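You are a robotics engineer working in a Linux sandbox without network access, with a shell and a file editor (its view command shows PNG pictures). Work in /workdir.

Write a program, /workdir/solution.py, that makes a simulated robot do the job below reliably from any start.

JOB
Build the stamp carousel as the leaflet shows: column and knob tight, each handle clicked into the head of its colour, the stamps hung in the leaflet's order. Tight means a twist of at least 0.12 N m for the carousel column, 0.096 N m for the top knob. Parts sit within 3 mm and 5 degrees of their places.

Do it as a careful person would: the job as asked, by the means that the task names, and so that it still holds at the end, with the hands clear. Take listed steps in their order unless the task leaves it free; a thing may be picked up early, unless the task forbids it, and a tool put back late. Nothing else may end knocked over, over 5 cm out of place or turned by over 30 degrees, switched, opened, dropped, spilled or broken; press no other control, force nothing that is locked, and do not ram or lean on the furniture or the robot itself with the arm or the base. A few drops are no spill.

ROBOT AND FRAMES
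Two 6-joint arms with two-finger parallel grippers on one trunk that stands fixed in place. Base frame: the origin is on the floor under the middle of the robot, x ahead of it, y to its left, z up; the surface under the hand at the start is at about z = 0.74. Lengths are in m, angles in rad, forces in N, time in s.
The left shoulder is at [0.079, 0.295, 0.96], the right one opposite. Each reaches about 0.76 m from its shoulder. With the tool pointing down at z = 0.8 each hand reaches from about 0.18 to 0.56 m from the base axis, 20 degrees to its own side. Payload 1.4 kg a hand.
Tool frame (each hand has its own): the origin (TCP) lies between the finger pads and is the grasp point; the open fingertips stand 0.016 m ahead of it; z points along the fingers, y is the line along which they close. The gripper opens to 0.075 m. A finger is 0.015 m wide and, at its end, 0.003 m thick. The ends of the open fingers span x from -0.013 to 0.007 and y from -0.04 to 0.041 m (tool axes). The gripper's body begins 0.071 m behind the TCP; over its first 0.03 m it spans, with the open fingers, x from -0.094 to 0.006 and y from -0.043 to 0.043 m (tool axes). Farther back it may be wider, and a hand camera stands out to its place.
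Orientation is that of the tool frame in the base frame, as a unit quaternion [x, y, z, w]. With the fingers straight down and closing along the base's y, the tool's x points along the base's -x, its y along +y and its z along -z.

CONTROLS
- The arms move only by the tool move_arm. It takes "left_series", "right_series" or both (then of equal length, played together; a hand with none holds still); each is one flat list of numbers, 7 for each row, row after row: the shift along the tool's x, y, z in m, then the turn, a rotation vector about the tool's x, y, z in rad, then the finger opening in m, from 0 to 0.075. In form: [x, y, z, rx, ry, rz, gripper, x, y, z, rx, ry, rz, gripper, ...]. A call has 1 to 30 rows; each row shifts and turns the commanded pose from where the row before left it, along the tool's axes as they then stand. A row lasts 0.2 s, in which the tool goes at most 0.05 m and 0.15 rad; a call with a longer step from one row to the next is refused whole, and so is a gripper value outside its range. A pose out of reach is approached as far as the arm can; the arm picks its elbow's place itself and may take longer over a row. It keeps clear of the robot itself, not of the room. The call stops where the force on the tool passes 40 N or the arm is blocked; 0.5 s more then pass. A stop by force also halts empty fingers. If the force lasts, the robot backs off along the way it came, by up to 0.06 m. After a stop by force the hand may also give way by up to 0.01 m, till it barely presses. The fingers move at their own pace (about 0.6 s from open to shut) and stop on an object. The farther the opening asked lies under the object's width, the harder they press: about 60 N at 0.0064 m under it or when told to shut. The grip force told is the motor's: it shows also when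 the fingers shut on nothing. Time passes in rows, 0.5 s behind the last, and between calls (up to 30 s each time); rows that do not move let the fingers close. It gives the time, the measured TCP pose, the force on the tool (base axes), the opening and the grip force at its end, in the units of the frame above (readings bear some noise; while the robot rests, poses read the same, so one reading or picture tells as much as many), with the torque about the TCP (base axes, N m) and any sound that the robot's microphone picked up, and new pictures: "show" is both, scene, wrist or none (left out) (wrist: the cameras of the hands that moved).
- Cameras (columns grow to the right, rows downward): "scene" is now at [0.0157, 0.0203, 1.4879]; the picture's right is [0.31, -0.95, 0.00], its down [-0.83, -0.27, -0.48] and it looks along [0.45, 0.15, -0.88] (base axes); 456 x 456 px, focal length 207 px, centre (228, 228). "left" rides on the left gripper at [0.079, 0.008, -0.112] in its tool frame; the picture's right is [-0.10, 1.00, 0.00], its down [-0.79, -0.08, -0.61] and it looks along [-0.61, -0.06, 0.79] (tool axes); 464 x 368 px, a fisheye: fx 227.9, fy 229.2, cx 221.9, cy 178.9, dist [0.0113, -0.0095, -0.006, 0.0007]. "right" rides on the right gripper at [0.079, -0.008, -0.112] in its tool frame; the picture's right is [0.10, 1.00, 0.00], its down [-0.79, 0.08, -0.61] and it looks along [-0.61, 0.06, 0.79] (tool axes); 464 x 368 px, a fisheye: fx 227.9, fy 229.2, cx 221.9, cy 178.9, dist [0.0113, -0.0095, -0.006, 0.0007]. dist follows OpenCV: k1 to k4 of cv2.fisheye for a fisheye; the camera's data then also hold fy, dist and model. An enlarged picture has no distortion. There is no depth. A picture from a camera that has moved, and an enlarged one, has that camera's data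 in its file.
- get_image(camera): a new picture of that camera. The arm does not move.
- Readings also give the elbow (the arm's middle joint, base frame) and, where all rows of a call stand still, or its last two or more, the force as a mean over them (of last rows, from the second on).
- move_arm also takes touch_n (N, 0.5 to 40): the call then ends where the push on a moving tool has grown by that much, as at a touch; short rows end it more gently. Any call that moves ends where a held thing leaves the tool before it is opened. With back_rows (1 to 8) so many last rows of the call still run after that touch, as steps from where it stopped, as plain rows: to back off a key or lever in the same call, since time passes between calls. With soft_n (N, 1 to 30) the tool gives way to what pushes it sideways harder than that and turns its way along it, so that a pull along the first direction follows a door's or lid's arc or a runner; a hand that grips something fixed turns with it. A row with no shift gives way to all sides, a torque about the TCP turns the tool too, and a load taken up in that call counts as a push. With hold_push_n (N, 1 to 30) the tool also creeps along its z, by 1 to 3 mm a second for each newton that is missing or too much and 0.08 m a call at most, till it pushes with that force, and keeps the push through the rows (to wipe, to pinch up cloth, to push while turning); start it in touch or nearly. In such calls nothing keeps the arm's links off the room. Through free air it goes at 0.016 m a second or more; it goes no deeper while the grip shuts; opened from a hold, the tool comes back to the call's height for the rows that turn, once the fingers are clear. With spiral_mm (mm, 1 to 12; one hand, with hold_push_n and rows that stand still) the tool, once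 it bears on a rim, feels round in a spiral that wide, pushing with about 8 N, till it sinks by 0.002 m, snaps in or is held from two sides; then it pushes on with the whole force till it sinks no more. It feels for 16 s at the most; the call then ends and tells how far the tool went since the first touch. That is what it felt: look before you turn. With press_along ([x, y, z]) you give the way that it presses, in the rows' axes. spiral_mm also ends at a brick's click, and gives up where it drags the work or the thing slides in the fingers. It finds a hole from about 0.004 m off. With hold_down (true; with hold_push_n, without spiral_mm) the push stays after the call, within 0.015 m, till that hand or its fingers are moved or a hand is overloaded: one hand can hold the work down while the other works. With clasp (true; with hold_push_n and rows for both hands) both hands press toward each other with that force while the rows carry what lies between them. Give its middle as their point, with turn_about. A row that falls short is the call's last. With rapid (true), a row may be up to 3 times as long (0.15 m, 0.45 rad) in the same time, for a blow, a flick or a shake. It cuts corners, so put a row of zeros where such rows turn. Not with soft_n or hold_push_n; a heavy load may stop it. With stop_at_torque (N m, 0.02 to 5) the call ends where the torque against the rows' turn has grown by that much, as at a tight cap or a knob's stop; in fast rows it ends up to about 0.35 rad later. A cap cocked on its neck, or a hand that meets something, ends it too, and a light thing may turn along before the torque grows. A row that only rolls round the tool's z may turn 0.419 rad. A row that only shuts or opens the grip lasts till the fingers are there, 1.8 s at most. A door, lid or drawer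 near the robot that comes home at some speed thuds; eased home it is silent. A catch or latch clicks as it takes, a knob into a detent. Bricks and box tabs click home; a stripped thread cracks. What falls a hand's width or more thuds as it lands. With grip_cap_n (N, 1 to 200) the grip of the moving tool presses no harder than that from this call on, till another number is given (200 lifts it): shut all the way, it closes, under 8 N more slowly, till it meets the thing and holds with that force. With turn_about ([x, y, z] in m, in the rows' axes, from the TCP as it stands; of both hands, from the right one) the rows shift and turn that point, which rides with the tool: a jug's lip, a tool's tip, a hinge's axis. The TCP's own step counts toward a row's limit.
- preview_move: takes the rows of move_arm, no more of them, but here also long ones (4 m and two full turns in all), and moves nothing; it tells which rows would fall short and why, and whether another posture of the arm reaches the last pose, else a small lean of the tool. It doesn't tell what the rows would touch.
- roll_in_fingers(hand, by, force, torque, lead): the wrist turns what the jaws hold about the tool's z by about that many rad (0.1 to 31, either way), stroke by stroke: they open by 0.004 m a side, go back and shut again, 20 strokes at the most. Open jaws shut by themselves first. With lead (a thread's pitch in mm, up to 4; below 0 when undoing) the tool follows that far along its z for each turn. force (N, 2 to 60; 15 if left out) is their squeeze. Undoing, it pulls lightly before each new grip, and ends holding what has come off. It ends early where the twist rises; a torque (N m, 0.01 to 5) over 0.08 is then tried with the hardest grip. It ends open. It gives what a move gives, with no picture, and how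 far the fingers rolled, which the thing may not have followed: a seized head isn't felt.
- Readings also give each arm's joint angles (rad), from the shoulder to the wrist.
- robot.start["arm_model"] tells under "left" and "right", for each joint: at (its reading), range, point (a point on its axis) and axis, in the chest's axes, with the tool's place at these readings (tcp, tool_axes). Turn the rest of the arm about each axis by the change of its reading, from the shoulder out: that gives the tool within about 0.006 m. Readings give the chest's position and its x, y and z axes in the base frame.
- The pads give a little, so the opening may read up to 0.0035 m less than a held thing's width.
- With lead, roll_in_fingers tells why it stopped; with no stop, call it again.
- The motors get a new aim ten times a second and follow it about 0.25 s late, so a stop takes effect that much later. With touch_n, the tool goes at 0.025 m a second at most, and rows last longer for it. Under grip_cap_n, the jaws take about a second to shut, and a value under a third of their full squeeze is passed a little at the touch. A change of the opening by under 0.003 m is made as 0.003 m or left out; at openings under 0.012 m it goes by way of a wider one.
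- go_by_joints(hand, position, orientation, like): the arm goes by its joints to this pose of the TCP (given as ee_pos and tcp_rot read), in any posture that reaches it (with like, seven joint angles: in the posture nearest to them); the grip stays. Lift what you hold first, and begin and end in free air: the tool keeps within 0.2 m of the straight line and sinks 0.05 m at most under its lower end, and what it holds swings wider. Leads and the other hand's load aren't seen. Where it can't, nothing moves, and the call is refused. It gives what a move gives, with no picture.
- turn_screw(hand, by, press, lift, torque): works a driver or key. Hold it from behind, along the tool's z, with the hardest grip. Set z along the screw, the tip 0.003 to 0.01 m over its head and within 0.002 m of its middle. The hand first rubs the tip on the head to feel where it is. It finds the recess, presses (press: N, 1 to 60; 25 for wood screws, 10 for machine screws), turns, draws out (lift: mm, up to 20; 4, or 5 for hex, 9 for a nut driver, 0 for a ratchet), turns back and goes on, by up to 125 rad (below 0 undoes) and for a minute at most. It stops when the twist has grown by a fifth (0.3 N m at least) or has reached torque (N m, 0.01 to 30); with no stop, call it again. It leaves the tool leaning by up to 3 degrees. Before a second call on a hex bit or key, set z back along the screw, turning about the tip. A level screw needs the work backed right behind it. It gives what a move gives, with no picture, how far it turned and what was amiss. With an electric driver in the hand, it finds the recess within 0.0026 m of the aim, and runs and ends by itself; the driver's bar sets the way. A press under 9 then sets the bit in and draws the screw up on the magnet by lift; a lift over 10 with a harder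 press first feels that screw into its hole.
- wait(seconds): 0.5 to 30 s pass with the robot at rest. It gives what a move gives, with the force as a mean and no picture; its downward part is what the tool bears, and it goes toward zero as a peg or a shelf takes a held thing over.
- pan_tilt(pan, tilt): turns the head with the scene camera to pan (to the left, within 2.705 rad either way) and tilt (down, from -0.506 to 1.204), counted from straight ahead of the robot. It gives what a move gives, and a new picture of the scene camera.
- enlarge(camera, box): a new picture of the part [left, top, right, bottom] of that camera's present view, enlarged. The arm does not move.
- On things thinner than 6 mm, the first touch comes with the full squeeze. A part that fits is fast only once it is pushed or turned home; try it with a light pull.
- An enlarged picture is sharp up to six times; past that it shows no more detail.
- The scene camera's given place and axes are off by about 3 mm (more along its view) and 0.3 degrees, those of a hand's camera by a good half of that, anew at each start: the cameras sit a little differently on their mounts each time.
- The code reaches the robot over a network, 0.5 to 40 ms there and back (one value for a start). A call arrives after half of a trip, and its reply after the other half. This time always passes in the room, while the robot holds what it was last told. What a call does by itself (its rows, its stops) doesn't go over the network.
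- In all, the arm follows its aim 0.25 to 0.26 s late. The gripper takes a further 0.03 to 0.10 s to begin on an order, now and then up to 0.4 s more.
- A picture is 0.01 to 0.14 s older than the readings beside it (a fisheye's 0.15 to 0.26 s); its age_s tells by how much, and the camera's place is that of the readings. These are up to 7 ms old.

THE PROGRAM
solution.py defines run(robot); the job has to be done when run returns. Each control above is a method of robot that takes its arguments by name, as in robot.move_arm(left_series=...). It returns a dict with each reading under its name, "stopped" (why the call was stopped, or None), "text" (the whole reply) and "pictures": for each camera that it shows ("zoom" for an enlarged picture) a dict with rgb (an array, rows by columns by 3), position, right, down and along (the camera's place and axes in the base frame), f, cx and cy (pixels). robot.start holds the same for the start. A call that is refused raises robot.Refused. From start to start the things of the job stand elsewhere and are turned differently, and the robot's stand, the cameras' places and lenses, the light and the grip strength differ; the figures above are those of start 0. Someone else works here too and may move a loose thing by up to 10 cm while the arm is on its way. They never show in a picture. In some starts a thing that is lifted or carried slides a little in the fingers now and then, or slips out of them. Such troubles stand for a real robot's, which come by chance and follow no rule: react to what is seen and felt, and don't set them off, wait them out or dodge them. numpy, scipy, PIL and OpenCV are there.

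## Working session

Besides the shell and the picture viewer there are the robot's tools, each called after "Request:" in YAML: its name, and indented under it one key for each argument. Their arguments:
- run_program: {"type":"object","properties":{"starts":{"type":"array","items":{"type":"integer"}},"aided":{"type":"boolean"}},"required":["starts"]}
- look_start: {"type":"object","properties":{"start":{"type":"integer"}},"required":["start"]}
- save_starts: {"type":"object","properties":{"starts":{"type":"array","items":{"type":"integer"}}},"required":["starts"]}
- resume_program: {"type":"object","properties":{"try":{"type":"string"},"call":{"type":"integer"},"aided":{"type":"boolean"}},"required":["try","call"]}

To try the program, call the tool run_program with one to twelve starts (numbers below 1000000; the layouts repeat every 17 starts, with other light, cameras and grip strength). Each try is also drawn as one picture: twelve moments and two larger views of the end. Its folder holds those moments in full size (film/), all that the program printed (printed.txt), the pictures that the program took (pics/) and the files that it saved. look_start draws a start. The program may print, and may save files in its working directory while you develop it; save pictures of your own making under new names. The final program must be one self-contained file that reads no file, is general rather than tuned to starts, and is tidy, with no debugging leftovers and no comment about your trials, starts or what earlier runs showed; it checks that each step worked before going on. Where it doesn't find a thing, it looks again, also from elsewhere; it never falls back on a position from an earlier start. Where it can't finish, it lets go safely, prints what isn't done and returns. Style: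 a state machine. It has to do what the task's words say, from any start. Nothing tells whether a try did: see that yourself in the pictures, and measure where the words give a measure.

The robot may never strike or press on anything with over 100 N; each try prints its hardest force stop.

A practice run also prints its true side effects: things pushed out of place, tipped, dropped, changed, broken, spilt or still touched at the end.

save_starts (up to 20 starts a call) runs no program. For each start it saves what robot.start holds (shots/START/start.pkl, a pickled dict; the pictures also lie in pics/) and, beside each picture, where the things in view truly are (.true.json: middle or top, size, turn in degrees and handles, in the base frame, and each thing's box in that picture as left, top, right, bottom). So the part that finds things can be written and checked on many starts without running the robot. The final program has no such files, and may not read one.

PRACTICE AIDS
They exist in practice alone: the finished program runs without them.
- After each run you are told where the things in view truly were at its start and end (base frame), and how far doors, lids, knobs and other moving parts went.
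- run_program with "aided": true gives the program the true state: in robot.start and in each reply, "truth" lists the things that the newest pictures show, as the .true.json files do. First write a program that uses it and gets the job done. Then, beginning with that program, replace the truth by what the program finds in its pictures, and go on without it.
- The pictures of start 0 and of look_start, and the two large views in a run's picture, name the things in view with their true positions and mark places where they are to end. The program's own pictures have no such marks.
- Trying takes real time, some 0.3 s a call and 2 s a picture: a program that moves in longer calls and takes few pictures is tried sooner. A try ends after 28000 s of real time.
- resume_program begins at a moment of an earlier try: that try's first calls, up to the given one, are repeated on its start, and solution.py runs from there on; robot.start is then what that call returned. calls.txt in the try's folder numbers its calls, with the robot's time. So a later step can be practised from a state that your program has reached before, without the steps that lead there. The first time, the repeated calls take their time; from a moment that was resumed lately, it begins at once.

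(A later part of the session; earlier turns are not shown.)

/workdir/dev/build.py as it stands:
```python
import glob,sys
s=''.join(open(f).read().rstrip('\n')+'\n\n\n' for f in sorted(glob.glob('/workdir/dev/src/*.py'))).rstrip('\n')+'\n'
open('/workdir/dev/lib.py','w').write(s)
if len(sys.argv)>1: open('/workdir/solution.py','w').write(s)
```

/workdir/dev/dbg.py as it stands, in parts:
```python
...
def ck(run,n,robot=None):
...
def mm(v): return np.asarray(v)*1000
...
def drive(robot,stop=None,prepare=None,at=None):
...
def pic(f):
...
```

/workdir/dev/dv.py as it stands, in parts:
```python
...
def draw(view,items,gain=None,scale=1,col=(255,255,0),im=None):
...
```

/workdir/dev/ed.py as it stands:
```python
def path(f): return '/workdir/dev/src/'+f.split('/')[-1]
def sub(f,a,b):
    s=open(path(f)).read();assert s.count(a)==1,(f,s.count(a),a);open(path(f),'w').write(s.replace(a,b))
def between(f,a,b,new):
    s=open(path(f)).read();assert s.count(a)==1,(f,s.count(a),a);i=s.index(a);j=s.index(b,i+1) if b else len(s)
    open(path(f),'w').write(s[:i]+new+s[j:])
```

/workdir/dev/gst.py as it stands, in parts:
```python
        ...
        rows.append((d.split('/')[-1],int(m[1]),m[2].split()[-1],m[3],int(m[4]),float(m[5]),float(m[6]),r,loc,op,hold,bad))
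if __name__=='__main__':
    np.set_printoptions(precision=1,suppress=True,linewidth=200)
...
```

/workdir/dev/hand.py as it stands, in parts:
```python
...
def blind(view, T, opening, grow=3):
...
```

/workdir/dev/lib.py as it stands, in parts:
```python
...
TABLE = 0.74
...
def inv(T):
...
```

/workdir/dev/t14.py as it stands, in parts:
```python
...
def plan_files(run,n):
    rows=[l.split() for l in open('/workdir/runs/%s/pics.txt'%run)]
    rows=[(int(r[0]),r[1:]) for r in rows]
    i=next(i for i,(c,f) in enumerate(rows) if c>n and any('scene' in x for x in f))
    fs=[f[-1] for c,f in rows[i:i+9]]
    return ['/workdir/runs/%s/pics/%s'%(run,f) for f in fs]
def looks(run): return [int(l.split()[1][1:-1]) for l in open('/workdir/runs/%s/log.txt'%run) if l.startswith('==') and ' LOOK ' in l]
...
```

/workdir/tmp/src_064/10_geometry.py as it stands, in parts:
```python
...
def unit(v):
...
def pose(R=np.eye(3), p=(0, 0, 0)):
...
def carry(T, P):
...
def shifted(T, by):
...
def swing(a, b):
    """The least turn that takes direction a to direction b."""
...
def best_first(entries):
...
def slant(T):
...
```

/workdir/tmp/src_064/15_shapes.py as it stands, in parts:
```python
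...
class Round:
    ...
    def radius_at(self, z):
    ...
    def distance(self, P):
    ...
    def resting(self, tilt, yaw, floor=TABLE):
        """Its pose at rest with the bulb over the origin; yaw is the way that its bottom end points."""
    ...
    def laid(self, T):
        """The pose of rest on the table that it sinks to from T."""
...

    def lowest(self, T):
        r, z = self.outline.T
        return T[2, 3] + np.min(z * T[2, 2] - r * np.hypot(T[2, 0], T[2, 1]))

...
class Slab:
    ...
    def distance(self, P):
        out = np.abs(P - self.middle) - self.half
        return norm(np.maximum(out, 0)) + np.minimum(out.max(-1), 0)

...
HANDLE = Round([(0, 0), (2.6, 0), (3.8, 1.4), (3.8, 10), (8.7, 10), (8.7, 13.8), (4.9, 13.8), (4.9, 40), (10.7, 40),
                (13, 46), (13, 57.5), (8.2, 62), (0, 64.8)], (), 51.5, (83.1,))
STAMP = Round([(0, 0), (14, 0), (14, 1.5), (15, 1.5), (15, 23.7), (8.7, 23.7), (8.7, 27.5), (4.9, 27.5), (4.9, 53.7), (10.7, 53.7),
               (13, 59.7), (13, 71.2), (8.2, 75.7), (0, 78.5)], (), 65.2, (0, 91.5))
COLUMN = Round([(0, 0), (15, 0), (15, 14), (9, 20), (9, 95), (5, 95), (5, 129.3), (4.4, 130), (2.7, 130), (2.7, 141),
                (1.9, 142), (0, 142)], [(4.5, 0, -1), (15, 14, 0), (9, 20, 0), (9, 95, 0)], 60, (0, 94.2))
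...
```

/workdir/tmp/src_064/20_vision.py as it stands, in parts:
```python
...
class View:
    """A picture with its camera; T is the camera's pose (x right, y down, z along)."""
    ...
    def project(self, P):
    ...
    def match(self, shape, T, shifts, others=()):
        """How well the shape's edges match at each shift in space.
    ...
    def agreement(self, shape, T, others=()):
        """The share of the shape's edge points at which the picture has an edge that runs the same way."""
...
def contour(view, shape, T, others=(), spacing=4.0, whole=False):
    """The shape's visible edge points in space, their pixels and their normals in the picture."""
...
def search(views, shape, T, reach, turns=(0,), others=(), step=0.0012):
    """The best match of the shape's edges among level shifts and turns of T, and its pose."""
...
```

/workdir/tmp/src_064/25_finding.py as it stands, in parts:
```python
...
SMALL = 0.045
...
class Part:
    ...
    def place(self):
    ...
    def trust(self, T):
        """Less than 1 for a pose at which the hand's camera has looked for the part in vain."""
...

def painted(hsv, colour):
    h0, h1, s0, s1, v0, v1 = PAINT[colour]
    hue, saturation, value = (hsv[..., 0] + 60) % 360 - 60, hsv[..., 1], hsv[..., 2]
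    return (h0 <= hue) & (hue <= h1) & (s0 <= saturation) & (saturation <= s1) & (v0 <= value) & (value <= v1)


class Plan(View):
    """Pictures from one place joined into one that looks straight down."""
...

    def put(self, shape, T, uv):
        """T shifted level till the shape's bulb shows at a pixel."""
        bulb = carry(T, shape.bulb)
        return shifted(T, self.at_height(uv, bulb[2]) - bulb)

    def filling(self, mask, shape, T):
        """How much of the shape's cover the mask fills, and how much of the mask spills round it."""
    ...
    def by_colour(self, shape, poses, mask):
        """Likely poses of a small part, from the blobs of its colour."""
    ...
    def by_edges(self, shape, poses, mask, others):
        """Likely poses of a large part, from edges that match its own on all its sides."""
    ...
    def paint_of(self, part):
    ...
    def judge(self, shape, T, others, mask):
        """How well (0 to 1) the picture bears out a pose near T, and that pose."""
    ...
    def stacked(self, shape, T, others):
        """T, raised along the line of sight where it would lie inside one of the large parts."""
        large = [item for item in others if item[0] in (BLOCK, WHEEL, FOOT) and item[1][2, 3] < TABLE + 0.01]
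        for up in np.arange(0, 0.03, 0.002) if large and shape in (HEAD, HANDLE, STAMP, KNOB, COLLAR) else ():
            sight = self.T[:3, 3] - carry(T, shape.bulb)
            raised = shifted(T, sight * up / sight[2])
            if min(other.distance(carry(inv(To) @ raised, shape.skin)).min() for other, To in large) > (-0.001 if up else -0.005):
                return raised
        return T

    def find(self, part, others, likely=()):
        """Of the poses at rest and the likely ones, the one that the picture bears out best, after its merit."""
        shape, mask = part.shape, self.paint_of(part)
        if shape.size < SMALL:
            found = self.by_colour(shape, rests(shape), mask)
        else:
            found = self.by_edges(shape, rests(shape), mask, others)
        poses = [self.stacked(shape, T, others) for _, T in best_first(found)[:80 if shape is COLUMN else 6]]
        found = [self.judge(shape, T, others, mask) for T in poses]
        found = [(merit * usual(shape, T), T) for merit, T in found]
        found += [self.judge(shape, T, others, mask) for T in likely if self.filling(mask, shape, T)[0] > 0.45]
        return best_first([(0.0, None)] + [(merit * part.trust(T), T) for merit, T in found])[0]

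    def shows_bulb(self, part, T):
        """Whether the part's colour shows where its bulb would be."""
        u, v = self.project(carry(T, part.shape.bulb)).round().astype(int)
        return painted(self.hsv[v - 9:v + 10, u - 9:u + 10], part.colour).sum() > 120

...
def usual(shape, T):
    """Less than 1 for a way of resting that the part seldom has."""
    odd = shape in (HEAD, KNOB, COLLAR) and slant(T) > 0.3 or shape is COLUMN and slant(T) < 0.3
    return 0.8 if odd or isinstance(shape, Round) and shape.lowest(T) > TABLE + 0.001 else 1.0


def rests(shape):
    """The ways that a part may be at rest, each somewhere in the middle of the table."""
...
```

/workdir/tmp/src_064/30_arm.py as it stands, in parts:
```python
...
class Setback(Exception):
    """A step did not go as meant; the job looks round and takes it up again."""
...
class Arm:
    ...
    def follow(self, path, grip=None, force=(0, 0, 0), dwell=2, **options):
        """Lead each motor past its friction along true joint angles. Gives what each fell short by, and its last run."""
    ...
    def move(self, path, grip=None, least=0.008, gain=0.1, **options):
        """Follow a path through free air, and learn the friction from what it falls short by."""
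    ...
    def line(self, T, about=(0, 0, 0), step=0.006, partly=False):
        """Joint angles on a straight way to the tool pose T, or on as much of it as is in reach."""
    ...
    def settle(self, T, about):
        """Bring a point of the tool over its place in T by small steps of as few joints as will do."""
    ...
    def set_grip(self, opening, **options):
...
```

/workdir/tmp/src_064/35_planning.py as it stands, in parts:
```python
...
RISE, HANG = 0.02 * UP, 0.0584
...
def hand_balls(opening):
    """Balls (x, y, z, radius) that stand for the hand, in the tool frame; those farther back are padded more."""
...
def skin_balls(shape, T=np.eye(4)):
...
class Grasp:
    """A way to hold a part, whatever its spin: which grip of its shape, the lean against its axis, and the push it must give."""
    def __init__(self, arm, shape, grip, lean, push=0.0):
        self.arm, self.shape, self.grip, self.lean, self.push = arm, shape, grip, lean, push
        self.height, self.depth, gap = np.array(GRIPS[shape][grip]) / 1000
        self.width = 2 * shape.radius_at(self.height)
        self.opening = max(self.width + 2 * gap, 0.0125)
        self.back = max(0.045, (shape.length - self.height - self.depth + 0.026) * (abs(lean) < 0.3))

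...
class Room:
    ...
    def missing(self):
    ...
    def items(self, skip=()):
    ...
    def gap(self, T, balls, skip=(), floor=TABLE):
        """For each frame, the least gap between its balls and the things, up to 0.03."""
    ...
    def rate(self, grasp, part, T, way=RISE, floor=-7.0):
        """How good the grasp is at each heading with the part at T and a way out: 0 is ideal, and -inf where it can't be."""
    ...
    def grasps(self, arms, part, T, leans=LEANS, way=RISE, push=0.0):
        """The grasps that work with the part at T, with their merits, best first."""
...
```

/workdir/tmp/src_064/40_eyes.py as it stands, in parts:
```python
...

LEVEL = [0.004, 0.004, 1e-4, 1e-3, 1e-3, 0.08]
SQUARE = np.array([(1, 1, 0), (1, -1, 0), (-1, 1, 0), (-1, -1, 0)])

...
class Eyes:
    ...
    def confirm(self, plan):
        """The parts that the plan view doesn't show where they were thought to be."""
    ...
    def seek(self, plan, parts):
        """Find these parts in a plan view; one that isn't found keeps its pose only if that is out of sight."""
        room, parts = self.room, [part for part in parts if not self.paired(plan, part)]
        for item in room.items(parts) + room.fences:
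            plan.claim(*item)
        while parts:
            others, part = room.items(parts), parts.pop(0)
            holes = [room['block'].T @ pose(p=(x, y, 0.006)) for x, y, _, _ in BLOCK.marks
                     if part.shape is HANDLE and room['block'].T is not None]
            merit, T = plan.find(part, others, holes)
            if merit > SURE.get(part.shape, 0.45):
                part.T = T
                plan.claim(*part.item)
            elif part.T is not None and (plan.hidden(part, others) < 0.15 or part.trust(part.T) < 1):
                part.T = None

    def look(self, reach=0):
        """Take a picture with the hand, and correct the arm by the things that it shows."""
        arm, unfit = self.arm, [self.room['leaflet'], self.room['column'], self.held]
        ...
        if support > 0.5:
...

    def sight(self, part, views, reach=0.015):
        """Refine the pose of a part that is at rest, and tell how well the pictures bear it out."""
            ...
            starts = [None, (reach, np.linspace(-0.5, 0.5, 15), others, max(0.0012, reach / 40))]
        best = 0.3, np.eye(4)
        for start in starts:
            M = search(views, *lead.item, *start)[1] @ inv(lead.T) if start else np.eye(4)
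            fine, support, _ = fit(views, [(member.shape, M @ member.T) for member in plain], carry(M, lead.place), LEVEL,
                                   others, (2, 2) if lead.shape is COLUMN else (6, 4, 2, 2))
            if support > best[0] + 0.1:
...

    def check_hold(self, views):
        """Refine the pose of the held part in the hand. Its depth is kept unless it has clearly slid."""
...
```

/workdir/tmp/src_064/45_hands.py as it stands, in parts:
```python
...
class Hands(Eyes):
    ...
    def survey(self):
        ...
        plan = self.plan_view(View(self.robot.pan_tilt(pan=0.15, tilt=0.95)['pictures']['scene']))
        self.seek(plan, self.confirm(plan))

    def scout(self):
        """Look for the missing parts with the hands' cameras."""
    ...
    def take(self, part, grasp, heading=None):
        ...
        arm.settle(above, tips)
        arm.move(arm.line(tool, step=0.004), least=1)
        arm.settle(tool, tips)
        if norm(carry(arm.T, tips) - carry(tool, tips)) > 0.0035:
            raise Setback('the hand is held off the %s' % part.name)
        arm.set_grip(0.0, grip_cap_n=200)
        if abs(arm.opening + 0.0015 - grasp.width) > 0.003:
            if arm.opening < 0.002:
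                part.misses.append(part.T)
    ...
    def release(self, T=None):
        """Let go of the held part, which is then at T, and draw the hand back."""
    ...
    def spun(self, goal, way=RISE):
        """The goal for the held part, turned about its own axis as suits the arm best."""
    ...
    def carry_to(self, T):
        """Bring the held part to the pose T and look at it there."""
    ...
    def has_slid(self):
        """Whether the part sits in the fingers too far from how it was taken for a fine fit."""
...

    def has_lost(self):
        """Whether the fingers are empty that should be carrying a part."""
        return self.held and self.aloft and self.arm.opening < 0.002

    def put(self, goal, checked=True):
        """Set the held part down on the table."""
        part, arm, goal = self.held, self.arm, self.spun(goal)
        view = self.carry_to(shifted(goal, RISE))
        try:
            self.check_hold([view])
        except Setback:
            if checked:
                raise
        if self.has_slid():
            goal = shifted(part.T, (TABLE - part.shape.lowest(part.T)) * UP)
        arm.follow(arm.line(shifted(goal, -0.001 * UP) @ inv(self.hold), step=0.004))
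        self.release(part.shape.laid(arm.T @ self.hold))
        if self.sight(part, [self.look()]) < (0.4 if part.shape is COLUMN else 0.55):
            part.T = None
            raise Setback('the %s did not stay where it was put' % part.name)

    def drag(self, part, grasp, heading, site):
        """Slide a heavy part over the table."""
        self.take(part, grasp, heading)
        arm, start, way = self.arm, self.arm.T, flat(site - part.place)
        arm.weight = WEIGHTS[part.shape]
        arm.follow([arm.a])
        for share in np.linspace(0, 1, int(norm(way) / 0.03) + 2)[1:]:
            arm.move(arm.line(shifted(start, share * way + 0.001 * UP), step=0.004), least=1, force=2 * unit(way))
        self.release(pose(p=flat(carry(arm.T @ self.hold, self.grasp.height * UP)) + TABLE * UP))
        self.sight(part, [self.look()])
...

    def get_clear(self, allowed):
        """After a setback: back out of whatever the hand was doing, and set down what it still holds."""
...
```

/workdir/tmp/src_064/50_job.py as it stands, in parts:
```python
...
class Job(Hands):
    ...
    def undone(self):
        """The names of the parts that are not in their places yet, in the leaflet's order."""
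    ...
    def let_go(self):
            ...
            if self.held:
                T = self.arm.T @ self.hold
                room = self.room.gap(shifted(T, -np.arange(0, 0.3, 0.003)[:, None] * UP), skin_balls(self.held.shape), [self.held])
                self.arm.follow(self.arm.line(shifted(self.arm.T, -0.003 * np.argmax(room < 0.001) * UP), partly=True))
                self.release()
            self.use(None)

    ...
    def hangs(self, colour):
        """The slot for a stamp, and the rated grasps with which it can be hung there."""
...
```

View /workdir/tmp/m.png

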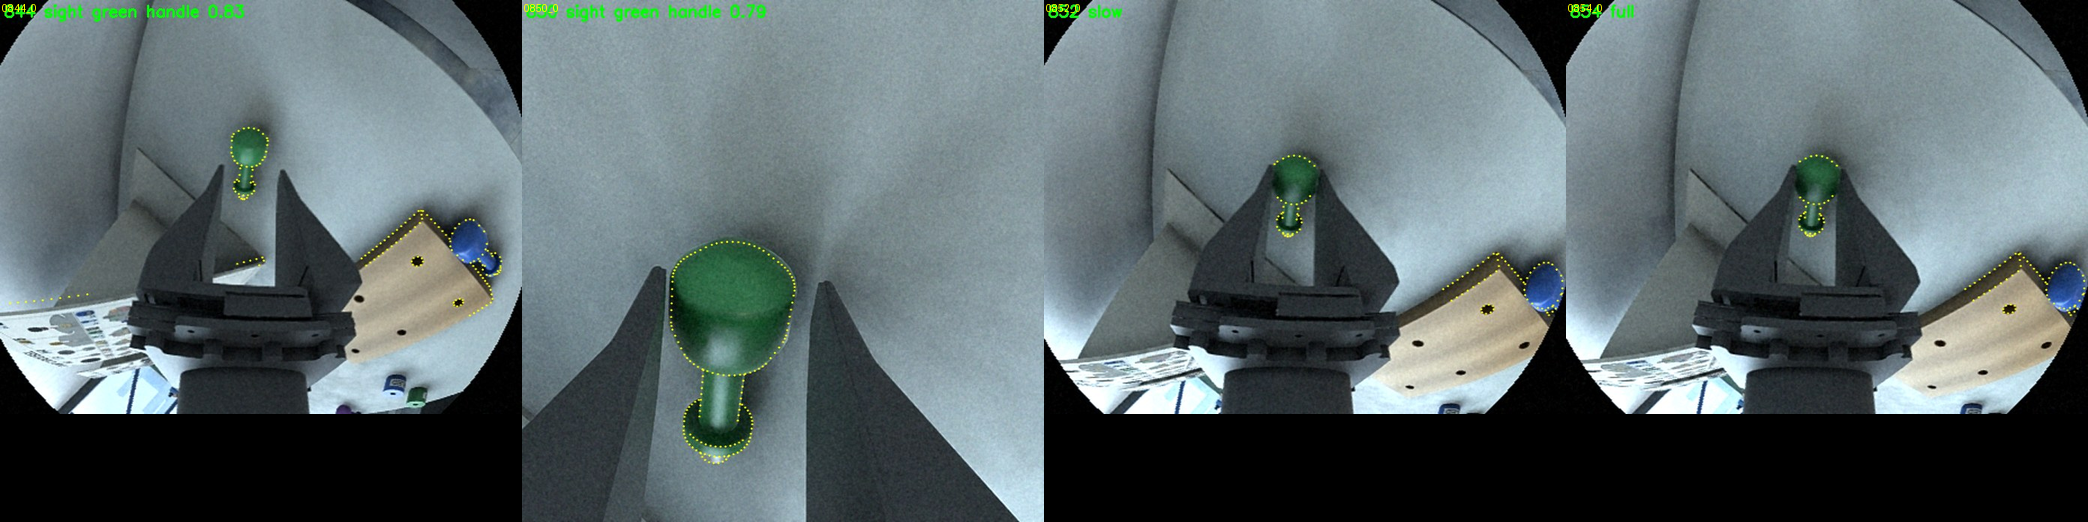

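```bash
cd /workdir/dev; python3 - <<'E'
from ed import *
# shallow grips
sub('45_hands.py','''        arm.move(arm.line(tool, step=0.004), least=1)
        arm.settle(tool, tips)
''','''        arm.move(arm.line(tool, step=0.004), least=1)
        if grasp.shallow:
            self.look()
        arm.settle(tool, tips)
''')
sub('45_hands.py','''        arm.set_grip(0.0, grip_cap_n=200)
        if abs(arm.opening + 0.0015 - grasp.width) > 0.003:
''','''        for squeeze in (4, 200) if grasp.shallow else (200,):
            arm.set_grip(0.0, grip_cap_n=squeeze)
        if abs(arm.opening + 0.0015 - grasp.width) > 0.003:
''')
sub('35_planning.py','''        self.width = 2 * shape.radius_at(self.height)
''','''        self.width, self.shallow = 2 * shape.radius_at(self.height), self.depth > 0.0125
''')
# setting down by feel
between('45_hands.py','    def has_lost(self):','    def drag(','''    def has_lost(self):
        """Whether the fingers are no longer on the place where they took the part that they carry."""
        return self.held and self.aloft and self.arm.opening < self.grasp.width - 0.007

    def put(self, goal):
        """Set the held part down on the table."""
        part, arm, goal = self.held, self.arm, self.spun(goal)
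        self.check_hold([self.carry_to(shifted(goal, RISE))])
        if self.has_slid():
            goal = shifted(part.T, (TABLE - part.shape.lowest(part.T)) * UP)
        arm.follow(arm.line(shifted(goal, -0.001 * UP) @ inv(self.hold), step=0.004))
        self.release(part.shape.laid(arm.T @ self.hold))
        if self.sight(part, [self.look()]) < (0.4 if part.shape is COLUMN else 0.55):
            part.T = None
            raise Setback('the %s did not stay where it was put' % part.name)

    def put_by_feel(self):
        """Lower whatever is still in the fingers till it bears on something, and let go of it there."""
        arm, part = self.arm, self.held
        for _ in range(25):
            goal = shifted(arm.T, -0.012 * UP)
            if arm.opening < 0.002 or self.room.gap(goal[None], hand_balls(self.grasp.opening), [part])[0] < 0.001:
                break
            arm.follow(arm.line(goal, step=0.004, partly=True))
            if arm.T[2, 3] - goal[2, 3] > 0.006:
                break
        self.release()
        part.T = None

''')
between('45_hands.py','    def get_clear(self, allowed):','','''    def put_aside(self, allowed):
        """Set the held part down at a free place."""
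        part = self.held
        self.grasp = Grasp(self.arm, part.shape, self.grasp.grip, np.arctan2(-self.hold[0, 2], -self.hold[2, 2]))
        places = [(merit - 2 * (k > 0), T) for k, tilt in enumerate(part.shape.tilts)
                  for merit, T in self.room.places(part, tilt, lambda: self.room.rate(self.grasp, part, part.T.copy()).max(), allowed)]
        if not places:
            raise Setback('no place to set the %s down' % part.name)
        self.put(best_first(places)[0][1])

    def get_clear(self, allowed):
        """After a setback: back out of whatever the hand was doing, and set down what it still holds."""
        arm = self.arm
        if self.has_lost():
            self.put_by_feel()
        elif self.held and not self.aloft:
            self.release()
        elif not self.held and self.way_out:
            arm.set_grip(self.grasp.opening)
        while self.way_out:
            arm.follow(arm.line(self.way_out.pop(0), partly=True))
        if self.held:
            with suppress(Setback):
                self.put_aside(allowed)
        if self.held:
            self.put_by_feel()
''')
sub('50_job.py','''                T = self.arm.T @ self.hold
                room = self.room.gap(shifted(T, -np.arange(0, 0.3, 0.003)[:, None] * UP), skin_balls(self.held.shape), [self.held])
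                self.arm.follow(self.arm.line(shifted(self.arm.T, -0.003 * np.argmax(room < 0.001) * UP), partly=True))
                self.release()
''','''                self.put_by_feel()
''')
E
grep -n "checked" src/*.py; grep -n "has_lost" src/*.py
```

```text
src/45_hands.py:147:    def has_lost(self):
src/45_hands.py:335:        if self.has_lost():
src/50_job.py:357:            self.room.shunned += [] if self.has_lost() else [self.arm.T]
```

```bash
cd /workdir/dev; python3 - <<'E'
from ed import *
sub('15_shapes.py','''    def lowest(self, T):
''','''    def leans(self, T):
        """Whether it is tilted in a way in which it can't rest by itself."""
        return np.abs(np.r_[0, self.tilts] - slant(T)).min() > 0.07

    def lowest(self, T):
''')
sub('25_finding.py','''def painted(hsv, colour):''','''def clearance(shape, T, items):
    """How far a part is from the nearest of some items; less than 0 where it lies inside one."""
    return min(other.distance(carry(inv(To) @ T, shape.skin)).min() for other, To in items)


def painted(hsv, colour):''')
sub('25_finding.py','''            if min(other.distance(carry(inv(To) @ raised, shape.skin)).min() for other, To in large) > (-0.001 if up else -0.005):
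''','''            if clearance(shape, raised, large) > (-0.001 if up else -0.005):
''')
between('25_finding.py','    def find(self, part','    def shows_bulb','''    def propped(self, shape, T, others):
        """Likely poses near the lying pose T in which the part has one end on the table and leans on another thing."""
        at, yaw = self.project(carry(T, shape.bulb)), np.arctan2(-T[1, 2], -T[0, 2])
        tried = [self.put(shape, shape.resting(tilt, yaw + by), at)
                 for tilt in np.radians(range(14, 167, 4)) for by in np.linspace(-0.4, 0.4, 9) if slant(T) > 1]
        return [search([self], shape, T, 0.008, others=others, step=0.002) for T in tried
                if shape.leans(T) and abs(clearance(shape, T, others)) < 0.0035]

    def find(self, part, others, likely=(), fallen=False):
        """Of the poses at rest, the likely ones and those that a fall may end in, the best borne out, after its merit."""
        shape, mask = part.shape, self.paint_of(part)
        if shape.size < SMALL:
            found = self.by_colour(shape, rests(shape), mask)
        else:
            found = self.by_edges(shape, rests(shape), mask, others)
        poses = [self.stacked(shape, T, others) for _, T in best_first(found)[:80 if shape is COLUMN else 6]]
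        found = best_first([self.judge(shape, T, others, mask) for T in poses])
        if fallen and shape in (HANDLE, STAMP, COLUMN):
            leaning = best_first([entry for _, T in found[:3] for entry in self.propped(shape, T, others)])
            found += [self.judge(shape, T, others, mask) for _, T in leaning[:4]]
        found = [(merit * usual(shape, T), T) for merit, T in found]
        found += [self.judge(shape, T, others, mask) for T in likely if self.filling(mask, shape, T)[0] > 0.45]
        return best_first([(0.0, None)] + [(merit * part.trust(T), T) for merit, T in found])[0]

''')
sub('25_finding.py','''    return 0.8 if odd or isinstance(shape, Round) and shape.lowest(T) > TABLE + 0.001 else 1.0''',
'''    return 0.8 if odd or isinstance(shape, Round) and (shape.lowest(T) > TABLE + 0.001 or shape.leans(T)) else 1.0''')
E
python3 build.py; cat > t27.py <<'E'
from dbg import *
import sys
def plan_at(run,n0):
    P=dict((int(l.split()[0]),l.split()[1:]) for l in open('/workdir/runs/%s/pics.txt'%run))
    ns=sorted(n for n in P if n>n0);k=next(i for i,n in enumerate(ns) if 'scene' in P[n][0])
    fs=[P[ns[k]][0]]
    for n in ns[k+1:]:
        if 'zoom' not in P[n][0]: break
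        fs.append(P[n][0])
    return Plan([View(pic('/workdir/runs/%s/pics/%s'%(run,f))) for f in fs])
if __name__=='__main__':
    run='064_start83';J=ck(run,830);room=J.room;plan=plan_at(run,830);part=room['green stamp']
    for claim in (0,1):
        if claim:
            for item in room.items([part])+room.fences: plan.claim(*item)
        t=time.time();m,T=plan.find(part,room.items([part]),fallen=True)
        print(claim,m,time.time()-t,None if T is None else (np.degrees(slant(T)),mm(carry(T,[0,0,.012])),mm(carry(T,[0,0,.046]))))
        if T is not None and not claim: cv2.imwrite('/workdir/tmp/m.png',cv2.resize(draw(plan,[(STAMP,T)])[200:450,430:680,::-1],None,fx=3,fy=3))
E
python3 t27.py
```

```text
0 0.5463001535197839 5.605981826782227 (np.float64(137.99999911840715), array([676.1,  73.2, 792.8]), array([698.7,  75.9, 767.6]))
1 0.0 0.040331363677978516 None
```

```bash
cd /workdir/dev; cat > t28.py <<'E'
from t27 import *
run='064_start83';J=ck(run,830);room=J.room;plan=plan_at(run,830);part=room['green stamp'];others=room.items([part]);shape=STAMP
mask=plan.paint_of(part)
f=best_first(plan.by_colour(shape,rests(shape),mask))
for m,T in f[:8]: print('%.2f %.2f'%(m,plan.judge(shape,T,others,mask)[0]),np.degrees(slant(T)).round(),mm(carry(T,shape.bulb)),mm(T[:3,3]))
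h=np.array([.648,.085,.758]);ax=unit(np.array([.669,.074,.783])-h);T=pose(rot(swing(UP,ax)),h-.012*ax)
print('true',np.degrees(slant(T)),plan.judge(shape,T,others,mask)[0],clearance(shape,T,others),shape.lowest(T),mm(carry(T,shape.bulb)))
im=draw(plan,[(STAMP,T)]);im[mask]//=2
cv2.imwrite('/workdir/tmp/m.png',cv2.resize(im[200:400,450:650,::-1],None,fx=4,fy=4))
E
python3 t28.py
```

```text
0.55 0.21 92.0 [655.9  88.3 753.9] [719.6  74.8 755.6]
0.42 0.24 92.0 [707.7  76.3 753.9] [644.   89.9 755.6]
0.37 0.15 92.0 [719.7  74.3 753.9] [654.6  74.3 755.6]
0.35 0.07 92.0 [715.7  76.3 753.9] [656.2 102.8 755.6]
0.35 0.19 92.0 [655.9  96.3 753.9] [715.4  69.8 755.6]
0.33 0.22 92.0 [651.9  90.3 753.9] [717.   90.3 755.6]
0.31 0.16 0.0 [668.4  69.7 805.2] [668.4  69.7 740. ]
0.28 0.11 92.0 [715.7  76.3 753.9] [652.   62.8 755.6]
true 43.47879909168027 0.44955227446803825 -0.0008987568500218399 0.7396592459373116 [680.4  68.  796.6]
```

View /workdir/tmp/m.png

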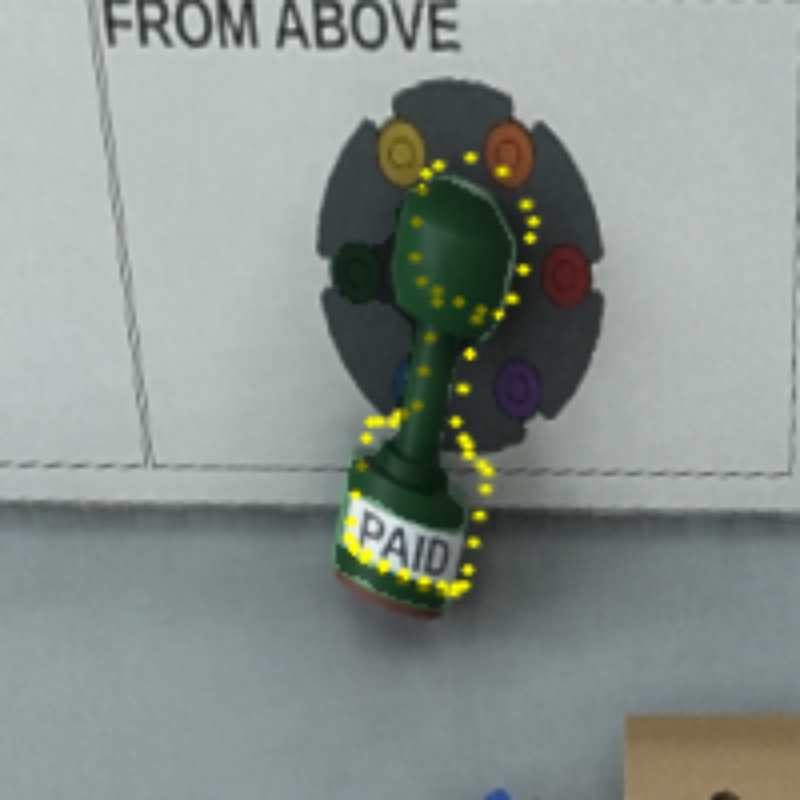

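```bash
cd /workdir/dev; python3 - <<'E'
from ed import *
between('25_finding.py','    def propped(self','    def find(self','''    def propped(self, shape, T, others):
        """Likely poses near the lying pose T in which the part has one end on the table and leans on another thing."""
        near = [item for item in others if clearance(shape, T, [item]) < 0.04 and slant(T) > 1]
        at, yaw = self.project(carry(T, shape.bulb)), np.arctan2(-T[1, 2], -T[0, 2])
        tried = [self.put(shape, shape.resting(tilt, yaw + by), at)
                 for tilt in np.radians(range(14, 167, 4)) for by in np.linspace(-0.4, 0.4, 9) if near]
        return [search([self], shape, T, 0.008, others=near, step=0.002) for T in tried
                if shape.leans(T) and abs(clearance(shape, T, near)) < 0.0035]

''')
sub('25_finding.py','found[:3] for entry','found[:6] for entry')
E
python3 build.py; python3 t27.py
```

```text
0 0.5557118289308065 6.391467332839966 (np.float64(137.99999943599929), array([676.9,  73.1, 792.8]), array([699.4,  76. , 767.6]))
1 0.0 0.031219959259033203 None
```

```bash
cd /workdir/dev; cat > t28.py <<'E'
from t27 import *
run='064_start83';J=ck(run,830);room=J.room;plan=plan_at(run,830);part=room['green stamp'];others=room.items([part]);shape=STAMP
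mask=plan.paint_of(part)
f=best_first(plan.by_colour(shape,rests(shape),mask))
L=best_first([e for _,T in f[:6] for e in plan.propped(shape,plan.judge(shape,T,others,mask)[1],others)])
print(len(L))
ims=[]
for k,(m,T) in enumerate(L[:40]):
    j,U=plan.judge(shape,T,others,mask)
    if k<6 or slant(T)<1.5 and len(ims)<9:
        print(k,'%.2f %.2f'%(m,j),np.degrees(slant(T)).round(),mm(carry(U,shape.bulb)),mm(U[:3,3]),'clear %.1f'%mm(clearance(shape,U,others)),np.round(plan.filling(mask,shape,U),2).tolist(),'%.2f'%plan.agreement(shape,U,others),len(contour(plan,shape,U,others)[0]),len(contour(plan,shape,U)[0]))
        ims.append(cv2.resize(draw(plan,[(STAMP,U)])[230:370,510:600,::-1],None,fx=2.2,fy=2.2))
cv2.imwrite('/workdir/tmp/m.png',np.hstack(ims))
E
python3 t28.py
```

```text
1622
0 0.34 0.64 142.0 [706.3  76.2 753.3] [666.4  71.9 804.7] clear -0.8 [0.83, 0.09] 0.67 28 33
1 0.34 0.69 138.0 [712.2  77.7 753.3] [668.9  72.  801.7] clear -1.0 [0.86, 0.1] 0.75 30 30
2 0.31 0.54 134.0 [716.9  85.9 753.5] [672.   72.4 798.8] clear -0.7 [0.78, 0.08] 0.57 25 35
3 0.31 0.68 138.0 [711.4  77.5 753.3] [668.1  72.3 801.7] clear -1.0 [0.87, 0.1] 0.67 30 30
4 0.31 0.65 138.0 [711.4  77.5 753.3] [668.1  72.3 801.7] clear -1.0 [0.87, 0.1] 0.67 30 30
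5 0.31 0.55 46.0 [676.4  73.5 795.4] [633.4  92.4 750.1] clear 1.9 [0.73, 0.05] 0.67 57 57
10 0.30 0.48 46.0 [675.6  71.9 795.4] [633.9  93.2 750.1] clear 2.5 [0.71, 0.06] 0.57 57 57
21 0.28 0.51 58.0 [684.4  74.4 786.5] [632.2  92.4 751.9] clear -0.3 [0.74, 0.05] 0.62 57 57
22 0.27 0.44 74.0 [691.8  76.4 772. ] [631.2  92.3 754. ] clear -1.0 [0.68, 0.09] 0.63 40 59
```

View /workdir/tmp/m.png

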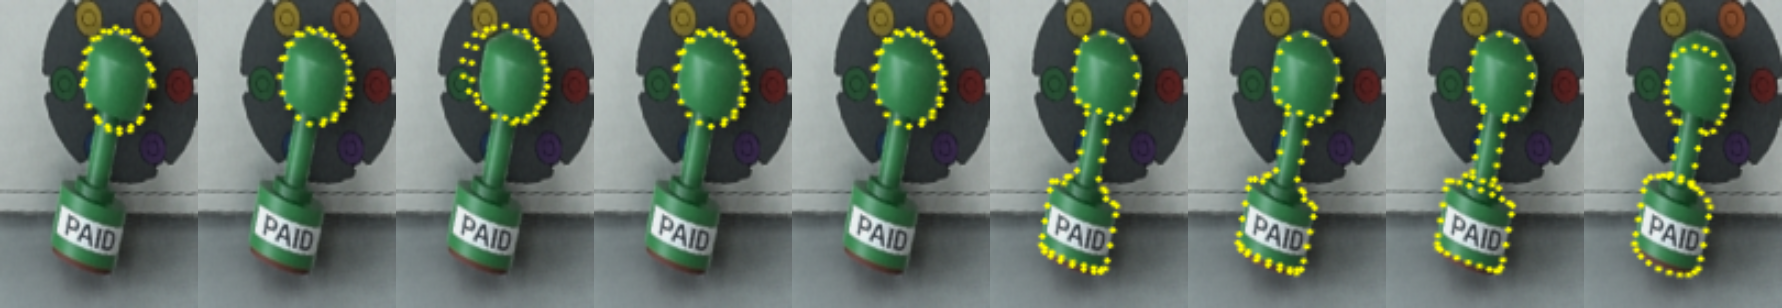

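```bash
cd /workdir/dev; python3 - <<'E'
from ed import *
sub('15_shapes.py','''        out = np.abs(P - self.middle) - self.half
        return''','''        """How far points are from the box or from the space under it."""
        out = np.concatenate([np.abs(P[..., :2]), P[..., 2:] - self.half[2]], -1) - self.half
        return''')
sub('25_finding.py','range(14, 167, 4)','range(14, 127, 4)')
sub('25_finding.py','''    def put(self, shape, T, uv):''','''    def claim_only(self, items):
        self.taken = self.blind.copy()
        vars(self).pop('slopes', None)
        for item in items:
            self.claim(*item)

    def put(self, shape, T, uv):''')
sub('40_eyes.py','''        for item in room.items(parts) + room.fences:
            plan.claim(*item)
''','''        plan.claim_only(room.items(parts) + room.fences)
''')
sub('40_eyes.py','plan.find(part, others, holes)','plan.find(part, others, holes, fallen=bool(part.misses))')
sub('40_eyes.py','''    def look(self, reach=0):''','''    def seek_fallen(self, plan):
        """Find missing stamps and handles that lean on something, even on the leaflet with its pictures of them."""
        for part in self.room.missing():
            if part.shape in (HANDLE, STAMP) and self.room.ground is not None:
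                plan.claim_only(self.room.items([self.room['leaflet']]))
                merit, T = plan.find(part, self.room.items(), fallen=True)
                part.T = T if merit > 0.36 else None

    def look(self, reach=0):''')
sub('45_hands.py','''        self.seek(plan, self.confirm(plan))
''','''        self.seek(plan, self.confirm(plan))
        self.seek_fallen(plan)
''')
sub('40_eyes.py','''        best = 0.3, np.eye(4)
''','''        best, sigma = (0.3, np.eye(4)), LEVEL if part.built or not lead.shape.leans(lead.T) else LEANING
''')
sub('40_eyes.py','carry(M, lead.place), LEVEL,\n','carry(M, lead.place), sigma,\n')
sub('40_eyes.py','LEVEL = [0.004, 0.004, 1e-4, 1e-3, 1e-3, 0.08]\n','''# How far a part may be from where it is thought to be, along and about each axis, at rest and when it leans on something.
LEVEL, LEANING = [0.004, 0.004, 1e-4, 1e-3, 1e-3, 0.08], [0.004, 0.004, 0.002, 0.08, 0.08, 0.08]
''')
E
python3 build.py; cat > t28.py <<'E'
from t27 import *
run='064_start83';J=ck(run,830);room=J.room;plan=plan_at(run,830);part=room['green stamp']
t=time.time();J.seek(plan,J.confirm(plan));print(part.T,time.time()-t);J.seek_fallen(plan);T=part.T
print(time.time()-t,np.degrees(slant(T)),mm(carry(T,[0,0,.012])),mm(carry(T,[0,0,.046])),plan.judge(STAMP,T,room.items([part]),plan.paint_of(part))[0])
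for m,g in room.grasps(J.arms,part,T)[:6]: print('%.2f'%m,g.arm.side,g.grip,np.degrees(g.lean))
slot,puts=J.hangs('green');m,g=room.match(puts,part,T);print(m,g and (g.arm.side,g.grip,np.degrees(g.lean)),puts[0][0])
E
python3 t28.py
```

```text
None 2.440627336502075
4.334395408630371 45.99999820552212 [641.3  89.  758.4] [663.7  79.1 782. ] 0.4859006417529783
-0.44 left 0 105.00000000000001
-0.44 left 0 100.0
-0.51 left 0 95.0
-0.66 left 1 100.0
-0.66 left 1 105.00000000000001
-0.70 left 1 95.0
-inf None -0.19616231916688737
```

```bash
cd /workdir/dev; python3 - <<'E'
from ed import *
sub('40_eyes.py','merit > 0.36','merit > 0.3')
E
python3 build.py; python3 chk.py; (timeout 550 python3 fake.py 1 5 > /tmp/f1.txt 2>&1 &  timeout 550 python3 fake.py 10 15 > /tmp/f2.txt 2>&1; wait); tail -n 8 /tmp/f1.txt /tmp/f2.txt | cut -c1-250; cat > /workdir/solution.py <<'E'
import sys;sys.path.insert(0,'/workdir/dev')
from dbg import *
def run(robot):
    def prep(J):
        if J.grasp: J.grasp.shallow=False
    drive(robot,prepare=prep,at=('064_start83',830),stop=lambda J: sum(J.setbacks.values())>=6 or J.undone()[:1]==['blue stamp'])
E
```

```text
attrs never set set()
longest line 146 lines 2306
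==> /tmp/f1.txt <==
The stamp carousel is built.
## 1 111s site [0.38 0.24 0.  ] n 29 worst -3.1 
   yh[L0 -70 -0.3 -0.3]>55,20 collar[L0 0 -0.6 -0.7]>35,-7 knob[L0 10 -0.1 -0.0]>34,8 column[L1 60 -1.3 -0.4]>57,7 foot[L0 30 -1.9]drag31 column[L0 40 -0.2 -0.2]>44,11 column[L0 0 -0.4 -0.1]IN wheel[L0 10 -0.5 -0.0]IN collar[L0 0 -0.7 -0.3]IN knob[L0
The stamp carousel is built.
## 5 160s site [0.36 0.3  0.  ] n 27 worst -2.3 
   column[L1 -45 -1.0 -0.5]>33,-4 foot[L0 5 -1.0]drag25 column[L0 0 -0.4 -0.1]IN wheel[L0 0 -0.5 -0.1]IN collar[L0 20 -1.1 -0.3]IN knob[L0 30 -0.2 -0.2]>40,13 knob[L0 0 -0.1 -0.2]IN rH[R0 -10 -0.2 -0.2]>33,-8 rh[L0 85 -0.2 -0.2]>41,16 rh[L0 60 -0.3 -

==> /tmp/f2.txt <==
The stamp carousel is built.
## 10 81s site [0.43 0.28 0.  ] n 24 worst -3.0 
   knob[L0 -10 -0.1 -0.0]>32,40 column[L1 95 -0.4 -0.9]>56,11 foot[L0 10 -0.9]drag9 column[L1 -45 -0.9 -0.5]>44,14 column[L0 0 -0.4 -0.2]IN wheel[L0 10 -0.5 -0.1]IN collar[L0 0 -0.6 -0.4]IN knob[L0 0 -0.1 -0.4]IN rh[L1 75 -0.6 -0.3]>32,34 rh[L0 55 -0
The stamp carousel is built.
## 15 89s site [0.4  0.32 0.  ] n 24 worst -1.6 
   foot[L0 5 -0.9]drag11 column[L1 -55 -0.7 -0.5]>45,20 column[L0 0 -0.3 -0.1]IN wheel[L1 10 -0.3 -0.2]IN collar[L0 10 -0.8 -0.2]IN knob[L0 0 -0.1 -0.2]IN rh[L1 60 -0.8 -0.4]IN rh[R0 10 -0.1 rS[L0 50 -0.3 -1.1]HANG oh[R1 -65 -1.6 -0.4]>42,17 oh[L0 50
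```

Request:
resume_program:
  try: "064_start83"
  call: 830

```text
start 83: the program ran to its end; ended at 1692 s after 90 calls; force stops 0; side effects: none; picture: runs/066_start83/film.png
truly, at the start (base frame, m): carousel foot middle [0.442, 0.214, 0.757], turned 156.0 degrees; stamp wheel middle [0.524, 0.427, 0.752], turned -101.0 degrees; brass collar middle [0.548, 0.174, 0.745], turned 94.0 degrees; stamp head middle [0.454, -0.19, 0.752], turned -175.0 degrees; stamp head middle [0.512, 0.093, 0.752], turned 135.0 degrees; stamp head middle [0.398, -0.167, 0.752], turned 105.0 degrees; stamp head middle [0.634, 0.091, 0.752], turned -92.0 degrees; stamp head middle [0.435, -0.009, 0.752], turned -90.0 degrees; stamp head middle [0.438, -0.067, 0.752], turned -129.0 degrees; carousel column middle [0.579, 0.281, 0.751], turned 54.0 degrees; top knob middle [0.336, 0.174, 0.754], turned -95.0 degrees; stamp handle middle [0.388, 0.047, 0.752], turned -160.0 degrees; stamp handle middle [0.664, -0.189, 0.752], turned 83.0 degrees; stamp handle middle [0.596, 0.161, 0.752], turned -83.0 degrees; stamp handle middle [0.353, -0.04, 0.752], turned -147.0 degrees; stamp handle middle [0.576, 0.08, 0.752], turned -63.0 degrees
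truly, at the end (base frame, m): carousel foot middle [0.411, 0.326, 0.757], turned 152.0 degrees; stamp wheel middle [0.41, 0.326, 0.87], turned -116.0 degrees; brass collar middle [0.41, 0.326, 0.887], turned 117.0 degrees; stamp head middle [0.377, 0.374, 0.818], turned 149.0 degrees; stamp head middle [0.352, 0.319, 0.82], turned 90.0 degrees; stamp head middle [0.435, -0.009, 0.752], turned -90.0 degrees; stamp head middle [0.446, -0.122, 0.752], turned -131.0 degrees; carousel column middle [0.411, 0.326, 0.833], turned -131.0 degrees; top knob middle [0.411, 0.326, 0.907], turned 18.0 degrees; stamp handle middle [0.47, 0.329, 0.853], turned -93.0 degrees; stamp handle middle [0.377, 0.375, 0.852], turned -150.0 degrees; stamp handle middle [0.352, 0.321, 0.854], turned -6.0 degrees; stamp handle middle [0.57, 0.077, 0.752], turned -137.0 degrees; stamp handle middle [0.346, -0.108, 0.752], turned -81.0 degrees; care tray middle [0.46, 0.72, 0.755], turned -90.0 degrees; leaflet middle [0.764, 0.187, 0.873], turned -91.0 degrees
stopped at 920 LOOK
calls 920 robot 1692 s real 1719 s
```

```bash
cd /workdir/runs/066_start83; grep -v -E 'locate|settle' log.txt | cut -c1-170; ls v | tr '\n' ' '; python3 /workdir/mont.py 4 0.6 v/0843_0.jpg v/085[0-9]_0.jpg | tail -1
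```

```text
started 18:03:34
== [830] LOOK ['green stamp']  robot 1528 s, real 1519 s
  [841] sight foot 0.86 [-0.   0.   0.   0.1]
  [841] wheel tilt 57 stamps [ 1.6 -0.7  0. ] [ 0.3 -0.2  0. ] [ 1.4 -1.   0. ]
  [841] confirm moved blue handle [-6.9 -4.  -0.  72.1]
  [841] sought green stamp: None
== [841] HANG ['green stamp']  robot 1535 s, real 1533 s
  [841] take green stamp left grip 0 lean 100 merit -0.43 at [675.7  73.7 795.4]
  [843] sight green stamp 0.83 [ -0.9  -0.2   0.9 -14.1]
  [850] took: opening 25.2 (width 26.0)
  [851] put green stamp at [374.2 -66.9 753.9]
  [853] hold 0.79 [ 0.1  0.3  0.   0.1 -0.2  0.4]
  [858] sight green stamp 0.92 [ 0.1 -0.1  0.  -4.6]
== [858] LOOK ['green stamp']  robot 1584 s, real 1591 s
  [869] sight foot 0.86 [-0.   0.   0.   0.1]
  [869] wheel tilt 57 stamps [ 1.6 -0.7  0. ] [ 0.3 -0.2  0. ] [ 1.4 -0.9  0. ]
  [869] sought purple head: (array([ 440.7, -118.6,  752. ]), 'tilt 0', 'moved 55.6')
== [869] HANG ['green stamp']  robot 1592 s, real 1603 s
  [869] take green stamp right grip 0 lean -50 merit -0.57 at [374.  -65.4 753.9]
  [872] sight green stamp 0.88 [ 1.6 -2.  -0.  -7.2]
  [879] took: opening 24.8 (width 26.0)
  [880] put green stamp at [371.2  55.6 805.2]
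  [883] hold 0.79 [ 0.8 -0.6 -0.   0.   0.   0. ]
  [888] sight green stamp 0.81 [-0.1  0.3  0.  -0. ]
== [888] LOOK ['green stamp']  robot 1639 s, real 1651 s
  [899] sight foot 0.85 [-0.   0.   0.   0.1]
  [899] wheel tilt 57 stamps [ 1.6 -0.7  0. ] [ 0.3 -0.2  0. ] [ 1.4 -1.   0. ]
== [899] HANG ['green stamp']  robot 1646 s, real 1663 s
  [899] take green stamp left grip 0 lean 10 merit -0.11 at [370.4  56.6 805.2]
  [901] sight green stamp 0.92 [ 0.1 -0.1 -0.  -0. ]
  [906] took: opening 25.2 (width 26.0)
  [911] sight wheel 0.89 [-0.  -0.   0.  -0.6]
  [912] hold 0.77 [ 0.6  0.2  0.  -0.3 -0.2  0.1]
== [920] LOOK ['blue stamp']  robot 1692 s, real 1719 s
END real 1719
0841_0.jpg 0843_0.jpg 0853_0.jpg 0858_0.jpg 0869_0.jpg 0872_0.jpg 0883_0.jpg 0888_0.jpg 0899_0.jpg 0901_0.jpg 0911_0.jpg 0912_0.jpg 
```

View /workdir/tmp/m.png

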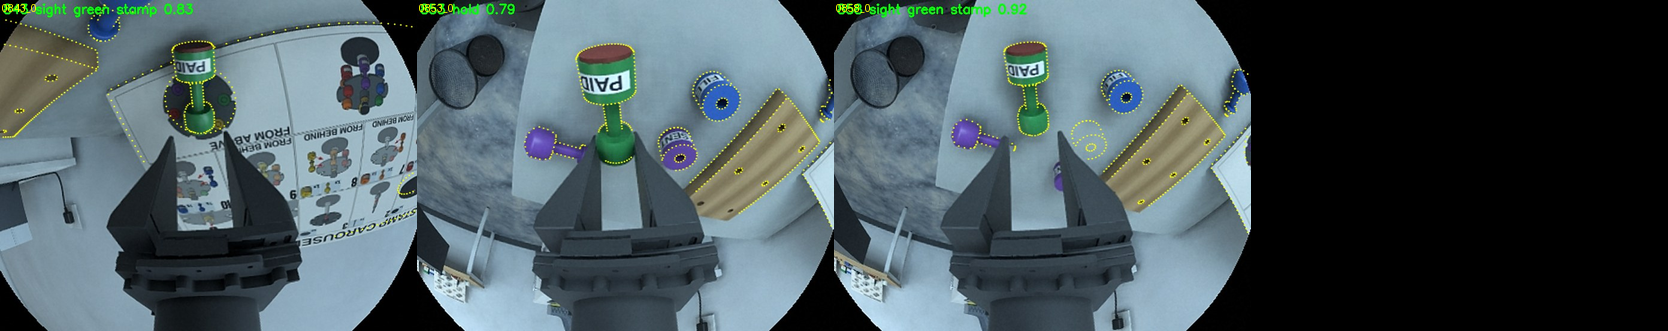

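```bash
cd /workdir/dev; grep -A12 'left the tool' ../runs/057_start37/log.txt | cut -c1-150 | head -30; ls ../runs/057_start37/ck | sort -n | tr '\n' ' ' | cut -c1-400; cat > t28.py <<'E'
from t27 import *
run='057_start37';plan=plan_at(run,451)
im=draw(plan,[]);cv2.imwrite('/workdir/tmp/m.png',cv2.resize(im[330:680,120:520,::-1],None,fx=2.5,fy=2.5))
E
python3 t28.py
```

```text
  [449] STOPPED: stopped in row 10 (left hand): the held thing left the tool; the commanded pose is now the measured one
!! [450] Setback: the left arm stopped: stopped in row 10 (left hand): the held thing left the tool; the commanded pose is now the measured one
== [450] RECOVER ['knob']  robot 960 s, real 1435 s
== [453] LOOK ['knob']  robot 965 s, real 1439 s
  [463] sight foot 0.82 [-0.2  0.4  0.  -5.3]
== [463] TIGHTEN ['knob']  robot 972 s, real 1451 s
  [463] take knob left grip 0 lean 0 merit -0.67 at [448.  300.5 917.4]
  [465] locate(0) 0.86 [-0.4  0.   0.3 -0.5  0.3  0.4]
  [465] sight knob 0.86 [ 0. -0. -0. -0.]
  [468] settle(2) [ 0.7  0.   0.9 -4.8 -3.3  2.6]
  [471] settle(2) [-0.6 -0.3  0.3 -6.3  0.5 -0.7]
  [472] took: opening 27.4 (width 29.4)
  [474] twist 1.85 -> 0.01 Nm [  0.3   0.4 137.4] open 41.4
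  [475] lower 137.3 () -> [  0.5   0.2 137.4] [-1.5 -1.3] from [  0.3  -0.4 137.4] [-0.8 -2.8]
2.pkl 14.pkl 39.pkl 49.pkl 68.pkl 78.pkl 93.pkl 103.pkl 120.pkl 130.pkl 146.pkl 156.pkl 177.pkl 249.pkl 259.pkl 285.pkl 295.pkl 321.pkl 331.pkl 348.pkl 450.pkl 453.pkl 463.pkl 495.pkl 505.pkl 524.pkl 535.pkl 558.pkl 568.pkl 575.pkl 589.pkl 599.pkl 614.pkl 624.pkl 645.pkl 655.pkl 671.pkl 681.pkl 706.pkl 716.pkl 733.pkl 743.pkl 770.pkl 780.pkl 791.pkl 811.pkl 821.pkl 835.pkl 845.pkl 862.pkl 872.pkl 
```

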